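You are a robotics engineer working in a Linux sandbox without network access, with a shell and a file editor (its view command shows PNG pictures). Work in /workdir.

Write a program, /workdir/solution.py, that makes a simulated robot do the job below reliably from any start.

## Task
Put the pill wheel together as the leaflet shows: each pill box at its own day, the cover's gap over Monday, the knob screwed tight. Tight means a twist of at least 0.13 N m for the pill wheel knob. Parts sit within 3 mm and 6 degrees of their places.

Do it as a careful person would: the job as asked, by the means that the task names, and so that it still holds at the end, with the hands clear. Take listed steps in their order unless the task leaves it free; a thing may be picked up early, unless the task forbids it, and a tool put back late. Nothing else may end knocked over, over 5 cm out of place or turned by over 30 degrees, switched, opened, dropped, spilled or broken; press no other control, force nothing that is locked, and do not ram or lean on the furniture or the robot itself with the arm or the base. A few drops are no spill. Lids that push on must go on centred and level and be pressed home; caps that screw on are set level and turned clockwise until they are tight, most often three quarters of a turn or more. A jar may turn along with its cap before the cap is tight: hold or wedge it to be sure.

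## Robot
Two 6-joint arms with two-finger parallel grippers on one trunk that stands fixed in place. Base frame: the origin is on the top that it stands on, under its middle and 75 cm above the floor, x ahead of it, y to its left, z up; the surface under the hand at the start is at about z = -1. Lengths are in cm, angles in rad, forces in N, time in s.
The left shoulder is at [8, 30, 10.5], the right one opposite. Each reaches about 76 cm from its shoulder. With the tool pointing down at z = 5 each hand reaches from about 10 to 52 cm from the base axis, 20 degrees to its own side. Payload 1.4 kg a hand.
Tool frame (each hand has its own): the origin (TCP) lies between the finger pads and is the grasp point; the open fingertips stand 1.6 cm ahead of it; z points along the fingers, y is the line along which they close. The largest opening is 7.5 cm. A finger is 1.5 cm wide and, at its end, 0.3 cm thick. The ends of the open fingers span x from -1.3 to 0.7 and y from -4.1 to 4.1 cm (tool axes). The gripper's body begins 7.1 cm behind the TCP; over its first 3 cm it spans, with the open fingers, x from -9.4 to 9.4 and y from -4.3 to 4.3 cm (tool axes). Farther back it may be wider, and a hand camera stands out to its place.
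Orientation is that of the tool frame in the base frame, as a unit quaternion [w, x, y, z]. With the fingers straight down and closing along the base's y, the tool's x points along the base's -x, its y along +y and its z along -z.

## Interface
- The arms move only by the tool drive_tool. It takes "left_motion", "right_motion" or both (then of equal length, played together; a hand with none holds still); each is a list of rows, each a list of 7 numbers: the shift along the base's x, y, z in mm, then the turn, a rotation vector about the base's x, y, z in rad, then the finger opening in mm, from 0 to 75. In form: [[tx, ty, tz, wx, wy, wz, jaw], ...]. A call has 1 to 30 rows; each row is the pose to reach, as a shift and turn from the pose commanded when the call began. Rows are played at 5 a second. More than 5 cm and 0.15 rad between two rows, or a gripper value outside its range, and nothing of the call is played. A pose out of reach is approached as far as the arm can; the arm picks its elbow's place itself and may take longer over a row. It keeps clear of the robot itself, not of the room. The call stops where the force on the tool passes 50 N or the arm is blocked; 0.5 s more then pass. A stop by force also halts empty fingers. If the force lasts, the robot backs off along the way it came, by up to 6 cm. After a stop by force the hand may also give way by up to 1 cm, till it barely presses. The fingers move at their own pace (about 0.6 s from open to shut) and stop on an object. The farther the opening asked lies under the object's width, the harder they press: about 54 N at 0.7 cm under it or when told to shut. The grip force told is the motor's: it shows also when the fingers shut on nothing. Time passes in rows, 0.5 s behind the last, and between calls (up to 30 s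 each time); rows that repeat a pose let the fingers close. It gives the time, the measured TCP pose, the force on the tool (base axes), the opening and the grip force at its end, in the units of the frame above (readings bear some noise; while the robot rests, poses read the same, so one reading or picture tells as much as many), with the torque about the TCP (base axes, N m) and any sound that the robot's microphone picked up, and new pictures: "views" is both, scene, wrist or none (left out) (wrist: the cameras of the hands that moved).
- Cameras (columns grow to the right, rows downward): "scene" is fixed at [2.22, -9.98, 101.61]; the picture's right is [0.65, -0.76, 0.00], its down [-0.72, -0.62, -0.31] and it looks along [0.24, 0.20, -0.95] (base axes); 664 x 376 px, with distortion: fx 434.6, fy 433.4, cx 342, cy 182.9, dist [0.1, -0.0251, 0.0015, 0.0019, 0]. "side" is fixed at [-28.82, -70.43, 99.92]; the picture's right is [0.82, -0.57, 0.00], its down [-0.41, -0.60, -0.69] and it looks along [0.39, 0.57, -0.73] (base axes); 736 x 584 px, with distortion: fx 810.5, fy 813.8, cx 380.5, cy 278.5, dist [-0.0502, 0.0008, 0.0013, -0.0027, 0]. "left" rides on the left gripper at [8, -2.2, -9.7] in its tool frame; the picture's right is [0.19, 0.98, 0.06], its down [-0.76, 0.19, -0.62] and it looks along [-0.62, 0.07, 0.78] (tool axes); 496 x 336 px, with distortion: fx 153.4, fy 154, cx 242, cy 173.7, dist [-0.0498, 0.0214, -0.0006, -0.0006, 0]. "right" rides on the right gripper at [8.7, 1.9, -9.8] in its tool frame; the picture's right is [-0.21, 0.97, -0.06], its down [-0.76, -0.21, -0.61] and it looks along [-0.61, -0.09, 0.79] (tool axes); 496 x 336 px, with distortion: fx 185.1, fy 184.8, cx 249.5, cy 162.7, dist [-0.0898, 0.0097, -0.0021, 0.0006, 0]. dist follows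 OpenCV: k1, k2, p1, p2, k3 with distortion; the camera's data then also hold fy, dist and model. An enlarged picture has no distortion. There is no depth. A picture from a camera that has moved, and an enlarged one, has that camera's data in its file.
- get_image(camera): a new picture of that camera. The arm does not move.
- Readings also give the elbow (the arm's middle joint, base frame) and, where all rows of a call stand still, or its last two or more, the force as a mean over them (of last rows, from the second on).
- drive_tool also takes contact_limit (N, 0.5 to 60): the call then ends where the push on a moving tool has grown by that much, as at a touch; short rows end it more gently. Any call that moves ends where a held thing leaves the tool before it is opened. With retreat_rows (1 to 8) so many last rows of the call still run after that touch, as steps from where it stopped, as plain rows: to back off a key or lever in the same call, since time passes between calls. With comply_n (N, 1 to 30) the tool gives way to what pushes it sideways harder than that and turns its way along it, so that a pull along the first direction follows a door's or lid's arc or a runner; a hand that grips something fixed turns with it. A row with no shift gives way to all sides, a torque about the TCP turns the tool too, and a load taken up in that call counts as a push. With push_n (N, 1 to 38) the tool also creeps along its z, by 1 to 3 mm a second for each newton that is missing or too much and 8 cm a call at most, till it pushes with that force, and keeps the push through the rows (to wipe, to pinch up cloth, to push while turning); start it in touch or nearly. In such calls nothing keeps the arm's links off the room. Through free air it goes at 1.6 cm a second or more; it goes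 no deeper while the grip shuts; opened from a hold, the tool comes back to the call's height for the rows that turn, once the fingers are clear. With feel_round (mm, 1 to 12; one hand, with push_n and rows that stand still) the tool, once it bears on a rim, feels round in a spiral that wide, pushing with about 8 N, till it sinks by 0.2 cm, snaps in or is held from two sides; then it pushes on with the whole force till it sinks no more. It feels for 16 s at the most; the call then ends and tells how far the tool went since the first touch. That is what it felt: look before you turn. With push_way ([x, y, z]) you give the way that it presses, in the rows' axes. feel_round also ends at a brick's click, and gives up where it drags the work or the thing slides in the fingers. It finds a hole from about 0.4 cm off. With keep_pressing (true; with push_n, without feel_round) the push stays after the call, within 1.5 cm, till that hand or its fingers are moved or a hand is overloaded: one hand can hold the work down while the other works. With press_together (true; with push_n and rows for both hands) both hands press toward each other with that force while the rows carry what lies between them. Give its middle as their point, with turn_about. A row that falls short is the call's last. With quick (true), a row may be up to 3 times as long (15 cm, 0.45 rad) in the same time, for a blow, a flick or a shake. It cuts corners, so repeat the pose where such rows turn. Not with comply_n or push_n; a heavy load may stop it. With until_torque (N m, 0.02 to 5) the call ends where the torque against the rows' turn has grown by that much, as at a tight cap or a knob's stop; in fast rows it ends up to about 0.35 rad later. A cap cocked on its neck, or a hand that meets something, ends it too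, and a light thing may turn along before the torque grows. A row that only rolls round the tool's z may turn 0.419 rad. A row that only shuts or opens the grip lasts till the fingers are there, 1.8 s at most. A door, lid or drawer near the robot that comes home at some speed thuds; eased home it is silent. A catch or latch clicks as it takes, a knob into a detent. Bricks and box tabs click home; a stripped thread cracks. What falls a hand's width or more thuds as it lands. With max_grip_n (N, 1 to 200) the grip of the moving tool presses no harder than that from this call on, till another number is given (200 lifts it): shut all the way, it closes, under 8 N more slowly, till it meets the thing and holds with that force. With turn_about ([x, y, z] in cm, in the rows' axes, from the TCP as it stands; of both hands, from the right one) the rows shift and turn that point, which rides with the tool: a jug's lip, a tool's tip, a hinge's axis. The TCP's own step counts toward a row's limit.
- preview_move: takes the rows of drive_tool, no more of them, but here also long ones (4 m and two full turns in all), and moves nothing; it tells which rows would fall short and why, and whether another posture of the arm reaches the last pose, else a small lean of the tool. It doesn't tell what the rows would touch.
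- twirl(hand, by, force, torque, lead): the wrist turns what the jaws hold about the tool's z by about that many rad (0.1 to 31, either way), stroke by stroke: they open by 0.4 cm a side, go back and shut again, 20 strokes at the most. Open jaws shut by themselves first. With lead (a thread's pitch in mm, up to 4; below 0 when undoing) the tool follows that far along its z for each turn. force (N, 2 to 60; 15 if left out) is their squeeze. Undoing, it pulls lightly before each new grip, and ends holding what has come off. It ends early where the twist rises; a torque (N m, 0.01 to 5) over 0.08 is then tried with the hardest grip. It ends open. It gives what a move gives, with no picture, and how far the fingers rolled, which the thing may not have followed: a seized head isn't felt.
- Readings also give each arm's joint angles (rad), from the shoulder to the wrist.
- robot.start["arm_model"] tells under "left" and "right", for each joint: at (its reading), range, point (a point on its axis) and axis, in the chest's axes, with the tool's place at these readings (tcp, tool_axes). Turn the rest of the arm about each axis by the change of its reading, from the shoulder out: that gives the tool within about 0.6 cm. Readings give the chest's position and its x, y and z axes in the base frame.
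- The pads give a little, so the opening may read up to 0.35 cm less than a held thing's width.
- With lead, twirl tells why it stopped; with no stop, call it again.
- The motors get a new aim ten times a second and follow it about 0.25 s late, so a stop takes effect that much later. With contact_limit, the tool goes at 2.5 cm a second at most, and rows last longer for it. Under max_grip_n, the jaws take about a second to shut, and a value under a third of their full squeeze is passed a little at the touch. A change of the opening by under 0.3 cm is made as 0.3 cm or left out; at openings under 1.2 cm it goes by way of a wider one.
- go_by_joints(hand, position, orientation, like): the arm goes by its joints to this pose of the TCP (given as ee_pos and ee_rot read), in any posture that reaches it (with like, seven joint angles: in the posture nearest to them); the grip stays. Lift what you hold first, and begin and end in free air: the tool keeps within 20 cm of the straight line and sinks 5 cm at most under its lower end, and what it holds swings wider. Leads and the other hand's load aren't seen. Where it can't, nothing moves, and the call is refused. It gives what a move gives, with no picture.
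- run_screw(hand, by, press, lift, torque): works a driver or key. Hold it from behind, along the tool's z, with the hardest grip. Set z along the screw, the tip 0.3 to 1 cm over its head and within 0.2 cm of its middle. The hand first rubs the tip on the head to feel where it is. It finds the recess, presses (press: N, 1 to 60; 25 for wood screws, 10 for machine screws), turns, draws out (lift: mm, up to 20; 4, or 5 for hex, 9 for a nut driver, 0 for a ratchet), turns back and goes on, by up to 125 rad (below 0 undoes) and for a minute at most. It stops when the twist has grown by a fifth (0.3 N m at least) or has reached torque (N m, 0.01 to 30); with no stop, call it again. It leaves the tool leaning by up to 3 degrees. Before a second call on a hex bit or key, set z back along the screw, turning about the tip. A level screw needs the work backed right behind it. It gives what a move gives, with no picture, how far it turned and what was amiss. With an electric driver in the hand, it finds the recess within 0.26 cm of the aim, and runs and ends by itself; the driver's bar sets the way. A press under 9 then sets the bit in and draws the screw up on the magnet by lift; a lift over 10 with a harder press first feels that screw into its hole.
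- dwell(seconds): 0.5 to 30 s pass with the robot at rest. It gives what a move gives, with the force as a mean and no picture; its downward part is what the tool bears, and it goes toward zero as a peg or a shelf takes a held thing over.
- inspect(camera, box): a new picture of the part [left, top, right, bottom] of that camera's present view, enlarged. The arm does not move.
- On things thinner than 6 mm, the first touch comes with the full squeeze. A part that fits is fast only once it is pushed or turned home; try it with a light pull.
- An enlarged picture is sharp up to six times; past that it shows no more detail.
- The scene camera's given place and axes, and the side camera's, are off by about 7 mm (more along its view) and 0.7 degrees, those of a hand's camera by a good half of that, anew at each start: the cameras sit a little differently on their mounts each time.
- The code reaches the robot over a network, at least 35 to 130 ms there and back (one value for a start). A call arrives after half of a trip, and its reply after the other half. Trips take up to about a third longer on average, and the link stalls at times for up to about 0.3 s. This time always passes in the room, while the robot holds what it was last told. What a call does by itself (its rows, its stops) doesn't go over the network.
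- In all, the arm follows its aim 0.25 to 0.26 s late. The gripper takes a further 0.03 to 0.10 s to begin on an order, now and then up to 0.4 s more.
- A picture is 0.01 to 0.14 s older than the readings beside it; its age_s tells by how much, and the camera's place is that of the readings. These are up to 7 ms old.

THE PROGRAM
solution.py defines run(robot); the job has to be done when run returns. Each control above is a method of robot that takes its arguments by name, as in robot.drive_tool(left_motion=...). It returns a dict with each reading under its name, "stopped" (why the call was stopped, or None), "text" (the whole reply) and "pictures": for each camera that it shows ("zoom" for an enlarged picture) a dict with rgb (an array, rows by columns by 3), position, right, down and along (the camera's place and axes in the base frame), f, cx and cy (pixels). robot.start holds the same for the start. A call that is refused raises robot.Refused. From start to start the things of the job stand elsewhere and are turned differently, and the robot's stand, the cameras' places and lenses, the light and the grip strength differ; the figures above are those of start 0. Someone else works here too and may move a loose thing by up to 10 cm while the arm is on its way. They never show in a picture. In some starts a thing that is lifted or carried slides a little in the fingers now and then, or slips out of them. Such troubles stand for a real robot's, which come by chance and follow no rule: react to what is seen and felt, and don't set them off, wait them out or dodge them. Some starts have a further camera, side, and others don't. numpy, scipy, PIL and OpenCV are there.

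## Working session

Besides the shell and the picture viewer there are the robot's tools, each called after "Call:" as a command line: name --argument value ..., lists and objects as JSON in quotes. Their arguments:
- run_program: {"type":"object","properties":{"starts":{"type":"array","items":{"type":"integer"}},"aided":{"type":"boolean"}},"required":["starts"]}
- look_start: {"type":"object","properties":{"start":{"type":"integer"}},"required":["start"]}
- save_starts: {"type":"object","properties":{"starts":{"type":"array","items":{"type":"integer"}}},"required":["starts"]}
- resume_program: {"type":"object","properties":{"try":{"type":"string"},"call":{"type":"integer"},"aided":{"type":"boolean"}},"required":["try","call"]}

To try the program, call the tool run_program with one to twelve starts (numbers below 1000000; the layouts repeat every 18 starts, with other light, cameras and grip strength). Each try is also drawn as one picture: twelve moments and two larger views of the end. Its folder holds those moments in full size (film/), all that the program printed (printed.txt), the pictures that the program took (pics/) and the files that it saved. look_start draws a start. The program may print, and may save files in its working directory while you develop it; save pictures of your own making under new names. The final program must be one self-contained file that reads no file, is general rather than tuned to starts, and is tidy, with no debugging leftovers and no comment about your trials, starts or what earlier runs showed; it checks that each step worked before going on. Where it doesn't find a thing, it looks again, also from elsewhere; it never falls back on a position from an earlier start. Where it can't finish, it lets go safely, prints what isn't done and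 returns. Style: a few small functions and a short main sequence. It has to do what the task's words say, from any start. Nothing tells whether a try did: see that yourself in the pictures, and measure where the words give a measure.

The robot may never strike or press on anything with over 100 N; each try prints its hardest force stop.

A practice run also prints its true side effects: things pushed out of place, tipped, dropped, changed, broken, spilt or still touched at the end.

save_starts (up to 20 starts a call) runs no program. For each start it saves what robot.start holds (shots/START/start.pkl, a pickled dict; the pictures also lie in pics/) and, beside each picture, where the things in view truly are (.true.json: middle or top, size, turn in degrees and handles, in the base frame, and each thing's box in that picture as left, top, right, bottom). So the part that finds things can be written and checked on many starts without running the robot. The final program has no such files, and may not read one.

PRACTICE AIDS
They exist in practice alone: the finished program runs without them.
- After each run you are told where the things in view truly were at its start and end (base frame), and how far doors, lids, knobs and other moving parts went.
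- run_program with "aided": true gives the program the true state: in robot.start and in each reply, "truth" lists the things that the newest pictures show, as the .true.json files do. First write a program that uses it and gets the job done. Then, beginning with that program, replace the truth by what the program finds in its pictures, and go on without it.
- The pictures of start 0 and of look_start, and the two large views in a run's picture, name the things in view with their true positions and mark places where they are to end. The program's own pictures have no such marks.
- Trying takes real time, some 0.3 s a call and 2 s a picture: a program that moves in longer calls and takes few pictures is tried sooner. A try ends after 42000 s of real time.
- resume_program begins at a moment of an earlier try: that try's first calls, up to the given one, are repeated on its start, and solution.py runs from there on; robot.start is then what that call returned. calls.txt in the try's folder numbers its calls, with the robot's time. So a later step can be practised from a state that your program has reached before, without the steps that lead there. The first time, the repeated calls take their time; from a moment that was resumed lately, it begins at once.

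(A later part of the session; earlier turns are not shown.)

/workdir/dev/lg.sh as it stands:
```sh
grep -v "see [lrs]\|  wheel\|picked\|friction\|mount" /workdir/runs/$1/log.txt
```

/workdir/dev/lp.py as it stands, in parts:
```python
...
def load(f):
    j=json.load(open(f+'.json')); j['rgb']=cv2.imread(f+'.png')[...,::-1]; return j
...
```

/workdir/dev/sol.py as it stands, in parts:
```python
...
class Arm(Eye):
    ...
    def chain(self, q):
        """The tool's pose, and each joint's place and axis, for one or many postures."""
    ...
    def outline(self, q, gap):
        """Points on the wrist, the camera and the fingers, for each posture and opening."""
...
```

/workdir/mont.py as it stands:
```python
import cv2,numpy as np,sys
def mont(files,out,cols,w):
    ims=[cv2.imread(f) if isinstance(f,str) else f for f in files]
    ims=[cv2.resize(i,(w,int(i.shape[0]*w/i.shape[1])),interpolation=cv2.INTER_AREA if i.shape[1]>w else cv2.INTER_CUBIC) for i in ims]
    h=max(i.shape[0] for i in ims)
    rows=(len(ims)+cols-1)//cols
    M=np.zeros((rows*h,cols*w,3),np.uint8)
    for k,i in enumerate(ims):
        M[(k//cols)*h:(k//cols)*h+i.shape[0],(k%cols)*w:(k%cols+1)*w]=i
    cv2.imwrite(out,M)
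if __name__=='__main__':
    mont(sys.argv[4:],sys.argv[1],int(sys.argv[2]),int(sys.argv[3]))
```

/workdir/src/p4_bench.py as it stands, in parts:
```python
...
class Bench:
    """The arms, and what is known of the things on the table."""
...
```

```bash
cd /workdir && ls runs | tail -12; dev/lg.sh 025_start15 | cut -c1-260 | head -40; echo; dev/lg.sh 025_start44 | cut -c1-260 | head -50
```

```text
024_start17
024_start24
025_start0
025_start15
025_start37
025_start38
025_start40
025_start41
025_start43
025_start44
025_start47
025_start57
[36 76s] calib resid max (2.0) at 3 of 89 rms (0.63)
[36 76s] calib ['(23 3 2 -61 32 23)', '(-16 -3 4 -28 -2 8)'] table (-0.44) dia (18.64) wheel (33.3 -20.0) (-140.6)
[46 76s] SURVEY wheel (33.3 -20.0) (-140.6) dia (18.64) Mo(11.1 -8.5 -55.8) Tu(69.9 -32.7 -40.7) We(17.7 4.5 -176.4) Th(27.6 8.5 -146.9) Fr(39.7 2.6 4.4) Sa(28.4 -1.3 38.9) Su(53.2 -19.1 64.6) co(52.9 -53.7 80.6) kn(47.3 -34.4 5.6)
[46 76s] PLAN Monday box left from (11.1 -8.5 -0.4) lean (0) w (4.1) to (14.0 -8.0 -0.4) False
[47 98s] !! drive_tool stopped in row 10 (left hand): the arm was blocked; the commanded pose is now the measured one ['the left forearm leant on something, up to 26 N', 'stops so far: 1', 'stopped in row 10 (left hand): the arm was blocked; the commanded pose
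[47 98s] SETBACK install the left arm was stopped: stopped in row 10 (left hand): the arm was blocked; the commanded pose is now the measured one share 0.88
[48 100s] !! drive_tool stopped in row 5 (left hand): the arm was blocked; the commanded pose is now the measured one ['the left forearm leant on something, up to 24 N', 'stops so far: 2', 'stopped in row 5 (left hand): the arm was blocked; the commanded pose 
[49 104s] !! drive_tool None ['stops so far: 2']
[50 105s] !! drive_tool None ['stops so far: 2']
[51 107s] !! drive_tool None ['stops so far: 2']
[52 111s] !! drive_tool None ['stops so far: 2']
[65 111s] SURVEY wheel (33.3 -20.0) (-140.5) dia (18.64) Mo(11.1 -8.5 -55.8) Tu(69.9 -32.7 -40.6) We(17.7 4.5 -176.4) Th(27.6 8.5 -146.9) Fr(39.7 2.6 4.4) Sa(28.4 -1.3 38.9) Su(53.2 -19.1 64.6) co(52.9 -53.7 80.6) kn(47.3 -34.4 5.6)
[65 111s] PLAN Monday box left from (11.1 -8.5 -0.4) lean (0) w (4.1) to (14.0 -8.0 -0.4) False
[66 134s] !! drive_tool stopped in row 11 (left hand): the arm was blocked; the commanded pose is now the measured one ['the left forearm leant on something, up to 29 N', 'stops so far: 3', 'stopped in row 11 (left hand): the arm was blocked; the commanded pos
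[66 134s] SETBACK install the left arm was stopped: stopped in row 11 (left hand): the arm was blocked; the commanded pose is now the measured one share 0.88
[67 137s] !! drive_tool None ['the left forearm leant on something, up to 14 N', 'stops so far: 3']
[68 139s] !! drive_tool None ['stops so far: 3']
[69 141s] !! drive_tool None ['stops so far: 3']
[70 146s] !! drive_tool None ['stops so far: 3']
[83 146s] SURVEY wheel (33.3 -20.0) (-140.5) dia (18.64) Mo(11.1 -8.5 -55.8) Tu(69.9 -32.7 -40.7) We(17.7 4.5 -176.4) Th(27.6 8.5 -146.9) Fr(39.7 2.6 4.4) Sa(28.4 -1.3 38.9) Su(53.2 -19.1 64.6) co(52.9 -53.7 80.6) kn(47.3 -34.4 5.6)
[83 146s] PLAN Monday box left from (11.1 -8.5 -0.4) lean (0) w (4.1) to (14.0 -8.0 -0.4) False
[84 167s] !! drive_tool stopped in row 11 (left hand): the arm was blocked; the commanded pose is now the measured one ['the left forearm leant on something, up to 21 N', 'stops so far: 4', 'stopped in row 11 (left hand): the arm was blocked; the commanded pos
[84 167s] SETBACK install the left arm was stopped: stopped in row 11 (left hand): the arm was blocked; the commanded pose is now the measured one share 0.90
[85 168s] !! drive_tool stopped in row 4 (left hand): the arm was blocked; the commanded pose is now the measured one ['the left forearm leant on something, up to 19 N', 'stops so far: 5', 'stopped in row 4 (left hand): the arm was blocked; the commanded pose 
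[86 172s] !! drive_tool None ['stops so far: 5']
[87 174s] !! drive_tool None ['stops so far: 5']
[88 176s] !! drive_tool None ['stops so far: 5']
[89 180s] !! drive_tool None ['stops so far: 5']
[102 180s] SURVEY wheel (33.3 -20.0) (-140.5) dia (18.64) Mo(11.1 -8.5 -55.9) Tu(69.9 -32.7 -40.7) We(17.7 4.5 -176.4) Th(27.6 8.5 -146.9) Fr(39.7 2.6 4.4) Sa(28.4 -1.3 38.9) Su(53.2 -19.1 64.6) co(52.9 -53.7 80.6) kn(47.3 -34.4 5.7)
[102 180s] PLAN Monday box left from (11.1 -8.5 -0.4) lean (0) w (4.1) to (14.0 -8.0 -0.4) False
[103 201s] !! drive_tool stopped in row 11 (left hand): the arm was blocked; the commanded pose is now the measured one ['the left forearm leant on something, up to 18 N', 'stops so far: 6', 'stopped in row 11 (left hand): the arm was blocked; the commanded po
[103 201s] SETBACK install the left arm was stopped: stopped in row 11 (left hand): the arm was blocked; the commanded pose is now the measured one share 0.90
[104 205s] !! drive_tool None ['the left forearm leant on something, up to 13 N', 'stops so far: 6']
[105 207s] !! drive_tool None ['stops so far: 6']
[106 209s] !! drive_tool None ['stops so far: 6']
[107 213s] !! drive_tool None ['stops so far: 6']
[120 213s] SURVEY wheel (33.3 -20.0) (-140.5) dia (18.64) Mo(11.1 -8.5 -55.9) Tu(69.9 -32.7 -40.7) We(17.7 4.5 -176.4) Th(27.6 8.5 -146.9) Fr(39.7 2.6 4.4) Sa(28.4 -1.3 38.9) Su(53.2 -19.1 64.6) co(52.9 -53.7 80.6) kn(47.3 -34.4 5.6)
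[120 213s] PLAN Monday box left from (11.1 -8.5 -0.4) lean (0) w (4.1) to (14.0 -8.0 -0.4) False
[121 234s] !! drive_tool stopped in row 11 (left hand): the arm was blocked; the commanded pose is now the measured one ['the left forearm leant on something, up to 21 N', 'stops so far: 7', 'stopped in row 11 (left hand): the arm was blocked; the commanded po
[121 234s] SETBACK install the left arm was stopped: stopped in row 11 (left hand): the arm was blocked; the commanded pose is now the measured one share 0.88

[15 28s] SETBACK see_wheel the wheel is not where it was share 0.17
[17 32s] SETBACK see_wheel the wheel is not where it was share 0.30
[19 36s] SETBACK see_wheel the wheel is not where it was share 0.14
[21 41s] SETBACK see_wheel the wheel is not where it was share 0.21
[23 44s] SETBACK see_wheel the wheel is not where it was share 0.25
[25 48s] SETBACK see_wheel the wheel is not where it was share 0.24
[27 51s] SETBACK see_wheel the wheel is not where it was share 0.37
[27 51s] SETBACK calibrate the left hand's camera does not find the wheel share 0.37
[36 69s] SETBACK see_wheel the wheel is not where it was share 0.19
[50 100s] SETBACK see_wheel the wheel is not where it was share 0.27
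[61 123s] calib resid max (6.6) at 38 of 89 rms (1.42)
[61 123s] SETBACK calibrate the views of the wheel disagree share 0.94
[68 133s] SETBACK see_wheel the wheel is not where it was share 0.18
[70 137s] SETBACK see_wheel the wheel is not where it was share 0.29
[72 141s] SETBACK see_wheel the wheel is not where it was share 0.18
[74 146s] SETBACK see_wheel the wheel is not where it was share 0.15
[76 149s] SETBACK see_wheel the wheel is not where it was share 0.26
[78 153s] SETBACK see_wheel the wheel is not where it was share 0.26
[80 156s] SETBACK calibrate the left hand's camera does not find the wheel share 0.91
[89 174s] SETBACK see_wheel the wheel is not where it was share 0.20
[103 204s] SETBACK see_wheel the wheel is not where it was share 0.26
[114 226s] calib resid max (8.6) at 38 of 89 rms (1.65)
[114 226s] SETBACK calibrate the views of the wheel disagree share 0.94
[121 236s] SETBACK see_wheel the wheel is not where it was share 0.17
[135 266s] SETBACK see_wheel the wheel is not where it was share 0.28
[146 288s] calib resid max (10.4) at 38 of 89 rms (1.81)
[146 288s] SETBACK calibrate the views of the wheel disagree share 0.94
[153 298s] SETBACK see_wheel the wheel is not where it was share 0.17
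[155 302s] SETBACK see_wheel the wheel is not where it was share 0.26
[157 306s] SETBACK see_wheel the wheel is not where it was share 0.13
[159 311s] SETBACK see_wheel the wheel is not where it was share 0.20
[161 314s] SETBACK see_wheel the wheel is not where it was share 0.25
[165 321s] SETBACK calibrate the left hand's camera does not find the wheel share 0.91
[174 338s] SETBACK see_wheel the wheel is not where it was share 0.19
[176 342s] SETBACK see_wheel the wheel is not where it was share 0.32
[178 346s] SETBACK see_wheel the wheel is not where it was share 0.15
[180 350s] SETBACK see_wheel the wheel is not where it was share 0.19
[182 353s] SETBACK see_wheel the wheel is not where it was share 0.25
[186 360s] SETBACK calibrate the left hand's camera does not find the wheel share 0.91
[195 377s] SETBACK see_wheel the wheel is not where it was share 0.17
[197 381s] SETBACK see_wheel the wheel is not where it was share 0.32
[199 385s] SETBACK see_wheel the wheel is not where it was share 0.14
[201 389s] SETBACK see_wheel the wheel is not where it was share 0.17
[203 392s] SETBACK see_wheel the wheel is not where it was share 0.25
[205 396s] SETBACK see_wheel the wheel is not where it was share 0.25
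[207 399s] SETBACK calibrate the left hand's camera does not find the wheel share 0.93
[216 417s] SETBACK see_wheel the wheel is not where it was share 0.17
[218 421s] SETBACK see_wheel the wheel is not where it was share 0.30
[220 425s] SETBACK see_wheel the wheel is not where it was share 0.14
[222 429s] SETBACK see_wheel the wheel is not where it was share 0.17
```

```bash
cd /workdir && ls runs/025_start15 runs/025_start15/film; cat runs/025_start15/joints.txt | sed -n 14,40p | cut -c1-200
```

```text
runs/025_start15:
calls.txt
film
film.png
fit
joints.txt
log.txt
pics
printed.txt
solution.py

runs/025_start15/film:
00_0s.png
01_21s.png
02_40s.png
03_61s.png
04_80s.png
05_100s.png
06_118s.png
07_141s.png
08_167s.png
09_198s.png
10_234s.png
11_263s.png
25 r 32 moved (2569.8 59.2 -33.8 -204.3 158.7 -828.7) lead (-9.6 10.7 -21.9 -8.0 -10.5 -15.1) F (-5.1 -2.0 -3.0) (-0.05 0.04 -0.07)
28 r 12 moved (-399.6 204.2 -396.8 327.1 -176.3 736.2) lead (-12.9 12.1 -19.6 16.4 -13.9 3.3) F (-5.7 -0.2 -3.7) (-0.08 -0.06 0.04)
30 r 11 moved (-391.7 -355.9 571.0 -310.1 -205.5 696.1) lead (-11.9 -15.1 16.7 -17.2 -15.3 10.3) F (3.1 0.3 3.2) (-0.07 0.07 0.06)
32 r 13 moved (511.8 253.3 -247.8 6.0 245.3 -861.9) lead (6.5 17.6 -29.9 7.8 7.8 -17.8) F (-4.5 -2.9 -3.9) (0.07 0.08 -0.02)
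35 r 27 moved (-2284.7 -158.6 86.1 185.7 -26.8 243.0) lead (-11.4 13.6 -16.5 -12.5 -9.5 -1.8) F (2.6 4.1 -2.3) (0.06 -0.01 0.03)
47 l 35 moved (857.7 135.4 -73.7 1.8 -23.1 527.3) lead (0.0 0.0 0.0 0.0 0.0 0.0) F (-4.9 -1.4 -0.9) (-0.22 0.15 -0.04)
48 l 15 moved (117.9 -28.7 15.1 1.6 -5.6 -128.1) lead (0.0 0.0 0.0 0.0 0.0 0.0) F (0.1 -1.1 0.4) (-0.05 0.00 -0.06)
49 l 13 moved (884.9 -107.0 60.6 58.8 -15.0 -410.0) lead (20.1 -16.5 10.6 13.3 4.4 -26.9) F (4.1 1.6 2.6) (-0.06 -0.06 0.07)
50 l 6 moved (-66.1 -37.4 -56.9 -46.1 -48.1 -41.6) lead (8.2 -23.7 -12.5 -15.1 -11.1 -21.5) F (0.3 -1.1 -3.4) (0.04 0.10 0.06)
51 l 6 moved (56.0 41.1 59.0 45.0 49.7 59.5) lead (18.0 5.3 10.2 11.3 7.5 -4.8) F (0.7 0.3 2.3) (-0.04 -0.06 -0.05)
52 l 16 moved (-1874.8 -38.1 3.2 15.2 19.2 -28.1) lead (-7.7 13.4 -21.9 1.7 2.0 -12.0) F (2.8 -3.3 -3.1) (0.01 -0.01 -0.01)
66 l 35 moved (944.0 162.4 -74.7 -46.8 -14.9 552.9) lead (0.0 0.0 0.0 0.0 0.0 0.0) F (-0.3 -1.7 -0.9) (-0.05 0.02 0.08)
67 l 14 moved (941.4 -148.4 72.3 33.3 9.1 -577.9) lead (16.7 -0.6 3.1 15.3 7.8 12.9) F (3.8 1.0 2.3) (-0.03 -0.02 0.05)
68 l 6 moved (-61.3 -66.9 -32.4 -57.1 -52.1 -72.7) lead (6.4 1.3 -32.5 -6.6 -7.2 14.3) F (-0.7 -1.5 -3.2) (0.05 0.05 0.04)
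69 l 6 moved (47.0 59.7 38.4 53.3 52.0 44.5) lead (19.2 20.7 1.7 16.5 9.4 36.5) F (0.8 0.8 1.9) (-0.04 -0.07 -0.04)
70 l 17 moved (-1871.0 17.9 -10.9 16.5 -2.9 54.9) lead (-9.3 12.8 -20.5 1.0 -6.8 5.6) F (2.4 -3.8 -3.5) (-0.02 0.05 -0.07)
84 l 35 moved (912.7 144.9 -77.5 -33.3 0.1 541.1) lead (0.0 0.0 0.0 0.0 0.0 0.0) F (-0.5 -4.5 -1.4) (-0.06 0.02 0.08)
85 l 14 moved (51.1 -5.2 8.2 3.2 0.4 -53.2) lead (0.0 0.0 0.0 0.0 0.0 0.0) F (0.0 -2.0 -0.8) (0.02 -0.06 -0.05)
86 l 14 moved (916.3 -133.7 69.2 19.2 -0.0 -484.4) lead (23.3 -12.6 13.9 11.9 9.3 -20.0) F (3.8 0.8 3.4) (-0.03 -0.03 0.05)
87 l 6 moved (-68.3 -49.8 -55.5 -49.3 -52.8 -47.5) lead (12.0 -10.8 -15.1 -12.8 -5.5 -13.5) F (-0.4 -1.5 -2.0) (0.07 0.05 0.09)
88 l 6 moved (45.6 43.6 58.1 46.9 52.0 51.4) lead (29.1 14.8 11.0 13.4 9.0 7.2) F (-0.5 1.5 2.5) (-0.09 -0.06 -0.06)
89 l 16 moved (-1873.2 7.4 0.1 14.3 14.3 -23.3) lead (4.3 8.7 -19.0 1.6 -5.3 0.2) F (0.9 -2.8 -2.2) (-0.04 0.05 0.04)
103 l 35 moved (928.8 144.7 -68.4 -31.1 -15.7 553.0) lead (0.0 0.0 0.0 0.0 0.0 0.0) F (-0.7 -2.1 -0.4) (-0.07 0.02 0.09)
104 l 14 moved (960.1 -165.7 82.6 9.3 1.9 -575.9) lead (32.6 4.0 -7.1 23.4 8.5 23.0) F (2.9 1.4 3.5) (-0.05 -0.05 0.05)
105 l 6 moved (-80.3 -70.7 -32.1 -57.2 -57.5 -84.0) lead (21.7 6.8 -34.5 -6.4 0.2 23.7) F (-0.2 -2.1 -3.4) (0.04 0.06 0.07)
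106 l 6 moved (49.8 55.8 49.0 46.3 52.3 38.6) lead (39.1 26.7 -7.4 23.4 12.5 55.8) F (0.6 0.7 2.5) (-0.07 -0.03 -0.07)
107 l 17 moved (-1844.7 28.6 -22.4 25.9 15.1 85.6) lead (-9.4 13.1 -28.2 10.2 -2.5 9.3) F (2.0 -3.7 -3.2) (0.04 0.01 -0.05)
```

View /workdir/runs/025_start15/film.png

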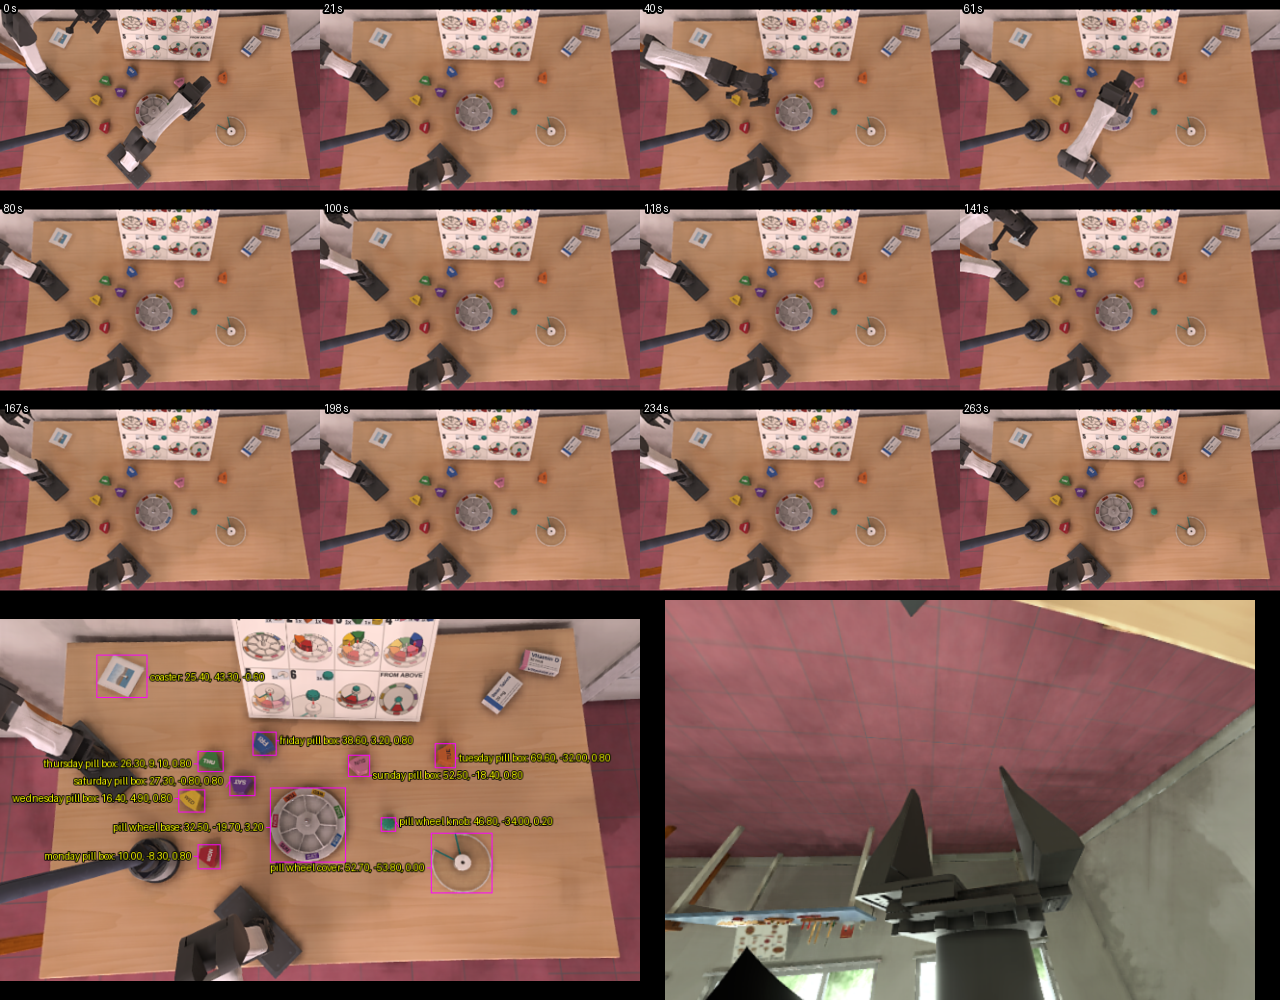

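```bash
cd /workdir && ls runs/025_start44/fit | head -40 | tr '\n' ' '; cd runs/025_start44/fit; python3 /workdir/mont.py /workdir/v/a.jpg 4 400 $(ls *.jpg | head -16)
```

```text
011.jpg 014.jpg 015.jpg 017.jpg 019.jpg 021.jpg 023.jpg 025.jpg 027.jpg 032.jpg 035.jpg 036.jpg 038.jpg 040.jpg 042.jpg 044.jpg 049.jpg 050.jpg 052.jpg 054.jpg 056.jpg 058.jpg 061.jpg 064.jpg 067.jpg 068.jpg 070.jpg 072.jpg 074.jpg 076.jpg 078.jpg 080.jpg 085.jpg 088.jpg 089.jpg 091.jpg 093.jpg 095.jpg 097.jpg 102.jpg 
```

View /workdir/v/a.jpg

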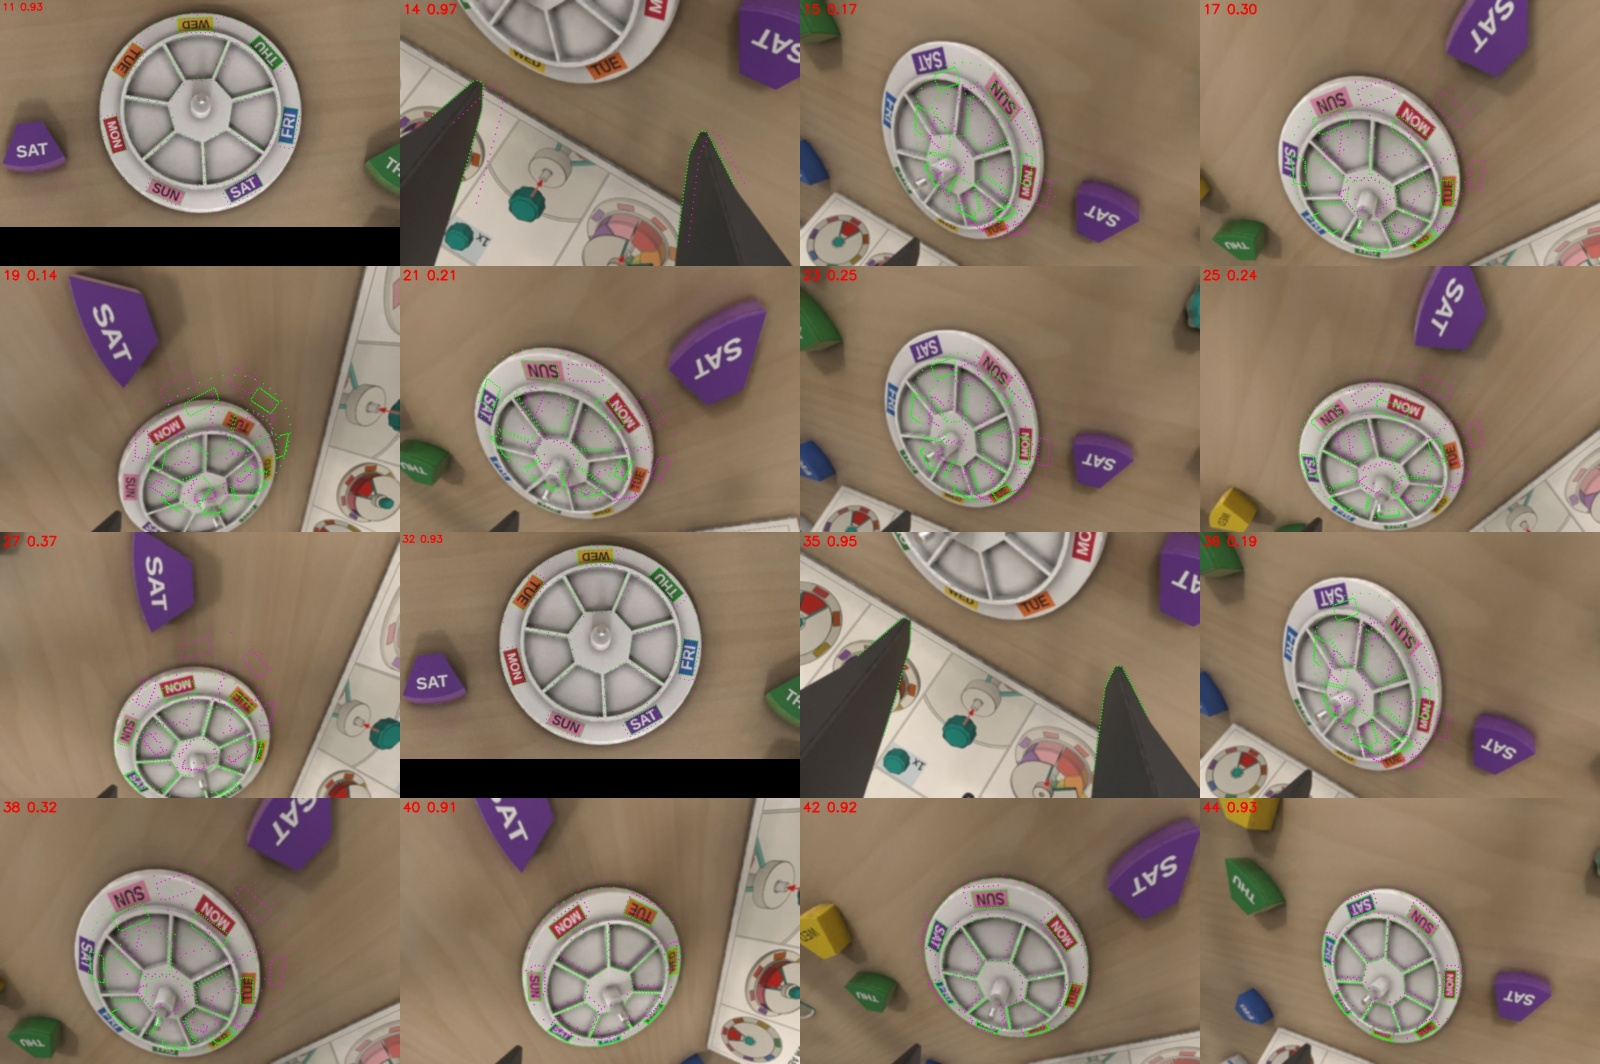

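```bash
cd /workdir && cat dev/lp.py; grep -v SETBACK runs/025_start44/log.txt | head -24 | cut -c1-200; ls runs/025_start44/pics | head -8; cat runs/025_start44/pics/*zoom*.json | head -c 700; echo; sed -n 1,3p runs/025_start44/calls.txt | cut -c1-300; for s in 0 15 37 38 40 41 43 47 57; do grep -m3 "  wheel" runs/025_start$s/log.txt | tail -2| cut -c1-100; grep "calib" runs/025_start$s/log.txt | cut -c1-150; done
```

```text
from sol import *
import json,pickle
def load(f):
    j=json.load(open(f+'.json')); j['rgb']=cv2.imread(f+'.png')[...,::-1]; return j
def draw(view,frames,model,k=1.5):
    im=cv2.resize(view.rgb[...,::-1].clip(0,255).astype(np.uint8),None,fx=k,fy=k)
    for T in frames:
        for _,px,_,_ in visible_edges(view,T,*model(T)):
            for u in px: cv2.circle(im,tuple(int(round(x)) for x in (u+.5)*k-.5),1,(0,255,255),-1)
    return im
[3 6s] friction left (-10 -16 -17 -12 -12 -11 10 14 10 11 12 11)
[7 16s] friction right (-6 -14 -20 -16 -11 -7 6 12 13 15 11 7)
[11 20s]   wheel 0.93 d (1.5 1.0 -0.4 -0.7 -0.8 2.4)
[14 28s] mount left 0.97 (-2.3 5.5 4.1 0.0 -0.0 -0.0)
[32 61s]   wheel 0.93 d (1.5 1.0 -0.4 -0.7 -0.8 2.4)
[35 69s] mount left 0.95 (0.0 -0.0 0.0 0.0 -0.0 -0.0)
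[38 73s]   wheel 0.32 d (-18.3 -29.0 23.2 -5.1 -0.6 -0.6)
[40 77s]   wheel 0.91 d (-5.0 1.8 10.6 -1.0 -1.0 0.4)
[42 82s]   wheel 0.92 d (6.2 1.2 -4.5 -0.1 -0.2 0.2)
[44 84s]   wheel 0.93 d (3.6 -0.1 4.0 0.0 -0.5 -0.0)
[49 100s] mount right 0.98 (-5.3 1.3 7.2 0.0 0.0 -0.2)
[52 104s]   wheel 0.93 d (-9.8 12.6 6.6 -0.6 -0.2 3.7)
[54 107s]   wheel 0.95 d (-3.0 -0.1 -2.3 -0.7 -0.5 -0.3)
[56 111s]   wheel 0.95 d (5.0 3.0 3.6 0.6 0.2 0.6)
[58 114s]   wheel 0.95 d (1.4 2.7 1.6 0.2 0.5 0.0)
[61 123s]   wheel 0.94 d (0.1 -0.1 -0.1 -0.7 -0.9 0.0)
[61 123s] calib resid max (6.6) at 38 of 89 rms (1.42)
[64 123s]   wheel 0.93 d (1.5 1.0 -0.4 -0.7 -0.8 2.4)
[67 133s] mount left 0.97 (0.0 -0.0 -0.0 -0.0 -0.0 -0.0)
[80 156s]   wheel 0.91 d (-20.4 -28.0 29.7 -6.0 -1.8 -0.2)
[85 166s]   wheel 0.93 d (1.5 1.0 -0.4 -0.7 -0.8 2.4)
[88 174s] mount left 0.97 (0.0 0.0 0.0 -0.0 -0.0 0.0)
[91 178s]   wheel 0.30 d (-18.2 -29.2 23.0 -4.7 -0.4 -0.7)
[93 182s]   wheel 0.92 d (-5.0 1.9 11.1 -1.5 -1.2 0.6)
000_left.json
000_left.png
000_right.json
000_right.png
000_scene.json
000_scene.png
000_side.json
000_side.png
{"position": [8.97, -7.17, 113.01], "right": [-0.1052, -0.9945, 0.0], "down": [-0.9825, 0.1039, -0.1543], "along": [0.1534, -0.0162, -0.988], "f": 520.8, "cx": 316.3, "cy": 184.3, "age_s": 0.096}{"position": [8.97, -7.17, 113.01], "right": [-0.1052, -0.9945, 0.0], "down": [-0.9825, 0.1039, -0.1543], "along": [0.1534, -0.0162, -0.988], "f": 520.8, "cx": 316.3, "cy": 184.3, "age_s": 0.097}{"position": [8.97, -7.17, 113.01], "right": [-0.1052, -0.9945, 0.0], "down": [-0.9825, 0.1039, -0.1543], "along": [0.1534, -0.0162, -0.988], "f": 2154.6, "cx": 267.3, "cy": 297.4, "age_s": 0.085}{"position": [17.87, -1.07, 23.24], "right": [-0.2117, 0.8447, -0.4917], "down": [0.6217, 0.5046, 0.5991], "along"
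1 2.5 s drive_tool
2 4.2 s drive_tool
3 6.1 s drive_tool
[15 29s]   wheel 0.95 d (-14.5 -0.1 4.9 -2.4 0.3 -1.4)
[17 33s]   wheel 0.96 d (-2.1 -1.8 -3.8 -0.1 1.0 -0.1)
[38 83s] calib resid max (1.9) at 78 of 89 rms (0.68)
[38 83s] calib ['(13 0 3 3 53 29)', '(1 7 1 1 -2 -27)'] table (-0.62) dia (19.59) wheel (32.7 3.7) (-100.7)
[15 29s]   wheel 0.88 d (-19.2 6.0 -12.6 2.3 2.5 -1.0)
[17 33s]   wheel 0.91 d (1.0 5.3 4.3 0.1 0.0 -0.1)
[36 76s] calib resid max (2.0) at 3 of 89 rms (0.63)
[36 76s] calib ['(23 3 2 -61 32 23)', '(-16 -3 4 -28 -2 8)'] table (-0.44) dia (18.64) wheel (33.3 -20.0) (-140.6)
[14 26s]   wheel 0.97 d (24.8 0.7 6.5 -0.4 -3.2 1.2)
[16 31s]   wheel 0.96 d (1.2 -7.4 -4.9 -1.1 0.1 -0.1)
[37 79s] calib resid max (4.5) at 71 of 89 rms (0.87)
[37 79s] calib ['(1 2 6 47 6 -8)', '(14 -5 26 28 19 6)'] table (-0.45) dia (17.68) wheel (40.0 19.2) (-66.1)
[15 28s]   wheel 0.93 d (3.5 -5.8 4.2 -0.4 1.1 0.7)
[17 32s]   wheel 0.95 d (-0.6 3.8 -0.4 0.4 -0.3 0.1)
[36 75s] calib resid max (1.9) at 36 of 89 rms (0.59)
[36 75s] calib ['(8 -3 17 -16 5 -15)', '(-23 -4 12 14 -17 17)'] table (-0.32) dia (18.22) wheel (35.7 -12.3) (-80.0)
[15 28s]   wheel 0.97 d (-4.3 15.9 7.4 -1.0 1.0 2.5)
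[17 32s]   wheel 0.95 d (-0.9 2.0 -1.2 0.3 -0.5 0.0)
[36 75s] calib resid max (1.9) at 9 of 89 rms (0.60)
[36 75s] calib ['(29 -2 16 -5 7 -30)', '(-32 -2 28 57 -16 -45)'] table (-0.35) dia (18.50) wheel (33.3 -10.9) (-111.8)
[17 34s]   wheel 0.90 d (2.9 -21.0 18.1 -2.3 0.6 2.2)
[19 38s]   wheel 0.87 d (-1.7 0.6 2.6 -0.4 0.5 -0.1)
[38 80s] calib resid max (2.0) at 35 of 89 rms (0.68)
[38 80s] calib ['(27 -7 35 -0 19 -35)', '(3 1 17 42 -3 -14)'] table (0.26) dia (20.23) wheel (35.7 -20.6) (141.8)
[15 28s]   wheel 0.91 d (9.4 -11.1 -0.7 0.7 1.2 2.5)
[17 32s]   wheel 0.92 d (-2.6 0.6 1.8 -0.2 -0.9 -0.0)
[36 75s] calib resid max (1.7) at 29 of 89 rms (0.56)
[36 75s] calib ['(11 -1 3 -12 -10 -47)', '(-1 8 -1 24 40 -25)'] table (-0.46) dia (18.17) wheel (30.2 -0.6) (168.1)
[15 28s]   wheel 0.88 d (10.4 -4.8 -3.2 0.7 3.5 4.4)
[17 32s]   wheel 0.91 d (-3.7 3.6 3.1 0.9 -1.2 0.2)
[36 75s] calib resid max (2.7) at 5 of 89 rms (0.63)
[36 75s] calib ['(-2 2 9 -46 -19 -81)', '(15 -1 4 -47 31 -41)'] table (-0.05) dia (18.06) wheel (40.6 -14.1) (-20.2)
[15 29s]   wheel 0.14 d (-14.0 -32.6 10.4 -0.9 -1.2 -2.7)
[17 34s]   wheel 0.93 d (4.3 -2.1 -1.1 -0.4 0.4 -0.2)
[36 79s] calib resid max (2.1) at 36 of 89 rms (0.78)
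[36 79s] calib ['(-1 4 13 10 12 36)', '(-25 4 7 26 -7 13)'] table (0.17) dia (17.87) wheel (30.7 -9.2) (-93.5)
```

```bash
cd /workdir && ls shots | tr '\n' ' '; cat > /tmp/w.py <<'E'
from lp import *
import glob
class R:
    def __init__(s,n): s.start=pickle.load(open(f'shots/{n}/start.pkl','rb'))
b=Bench(R(15)); a=b.arms[0]
print(a.range.round(2), a.foot, a.axes[0])
park=np.array([1.9*a.axes[0,2], -0.15, 1.85, 1.35, np.pi / 2, 0])
def rep(q):
    P=a.outline(q[None],5.5)[0]; r=norm(P[:,:2]-a.foot,axis=1); i=r.argmax(); t,pl,_=a.chain(q)
    print(q.round(2),'max r',r.max().round(1),P[i].round(1),'tcp',t[:3,3].round(1),'r',norm(t[:2,3]-a.foot).round(1),'joints r,z',[(round(float(np.dot(p[:2]-a.foot,(t[:2,3]-a.foot)/norm(t[:2,3]-a.foot))),1),round(float(p[2]),1)) for p in pl])
rep(park); rep(park+np.array([857.7,135.4,-73.7,1.8,-23.1,527.3])/1000);rep(park+np.array([944,162,-74,-46,-14,552])/1000)
for q in ([0,-0.5,2.1,1.4,1.57,0],[0,-0.6,2.0,1.55,1.57,0],[0,-0.4,2.0,1.5,1.57,0],[0,-0.45,1.9,1.5,1.57,0]): rep(np.array(q))
for n in range(18):
    fs=glob.glob(f'shots/{n}/pics/*scene.true.json')
    if not fs: continue
    T=json.load(open(fs[0])); T=T['things'] if isinstance(T,dict) else T
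    for t in T:
        if 'leaflet' in t['name'] or 'stand' in t['name']: print(n,t['name'],t['centre'],t['yaw'],t['size'])
E
PYTHONPATH=dev python3 /tmp/w.py; cat dev/t_sur.py
```

```text
0 1 10 11 12 13 14 15 16 17 18 19 2 20 21 22 23 24 25 26 27 28 29 3 30 31 32 33 34 35 36 37 38 4 40 5 6 7 8 9 from t_plan import *
from lp import load
from multiprocessing import Pool
def one(f):
    st=int(f.split('start')[1].split('/')[0])
    r=R();r.start=pickle.load(open(f'../shots/{st}/start.pkl','rb'));b=Bench(r);T=Bench(r);setup(T,truth(st))
    r.inspect=lambda **k:{'pictures':{'zoom':load(f[:-4])}}
    o=Overview(b,b.scene);s,L=spot_leaflet(o);o.blank(L,np.vstack(LEAFLET));s2,W=spot_wheel(o);b.scale=T.scale
    b.white=o.colour(apply(W,prism(LABEL_GAPS,FLOOR)));o=Overview(b,b.scene);o.blank(L,np.vstack(LEAFLET));t0=time.time()
    return f"{st} L{s:.2f} W{s2:.2f} {np.round(b.white/b.white[1],2)}"+''.join(f" {s*100:.0f}"+'!'*int(norm(P[:2,3]-q.pose[:2,3])>4.5) for (s,P),q in zip(spot_parts(b,o).values(),T.parts))+f' {time.time()-t0:.1f}s'
if __name__=='__main__': print(*Pool(2).map(one,glob.glob('../runs/024*/pics/012_zoom.png')+glob.glob('../runs/022*/pics/005_zoom.png')),sep='\n')Traceback (most recent call last):
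  File "/tmp/w.py", line 1, in <module>
    from lp import *
  File "/workdir/dev/lp.py", line 1, in <module>
    from sol import *
  File "/workdir/dev/sol.py", line 12, in <module>
    import cv2
ModuleNotFoundError: No module named 'cv2'
```

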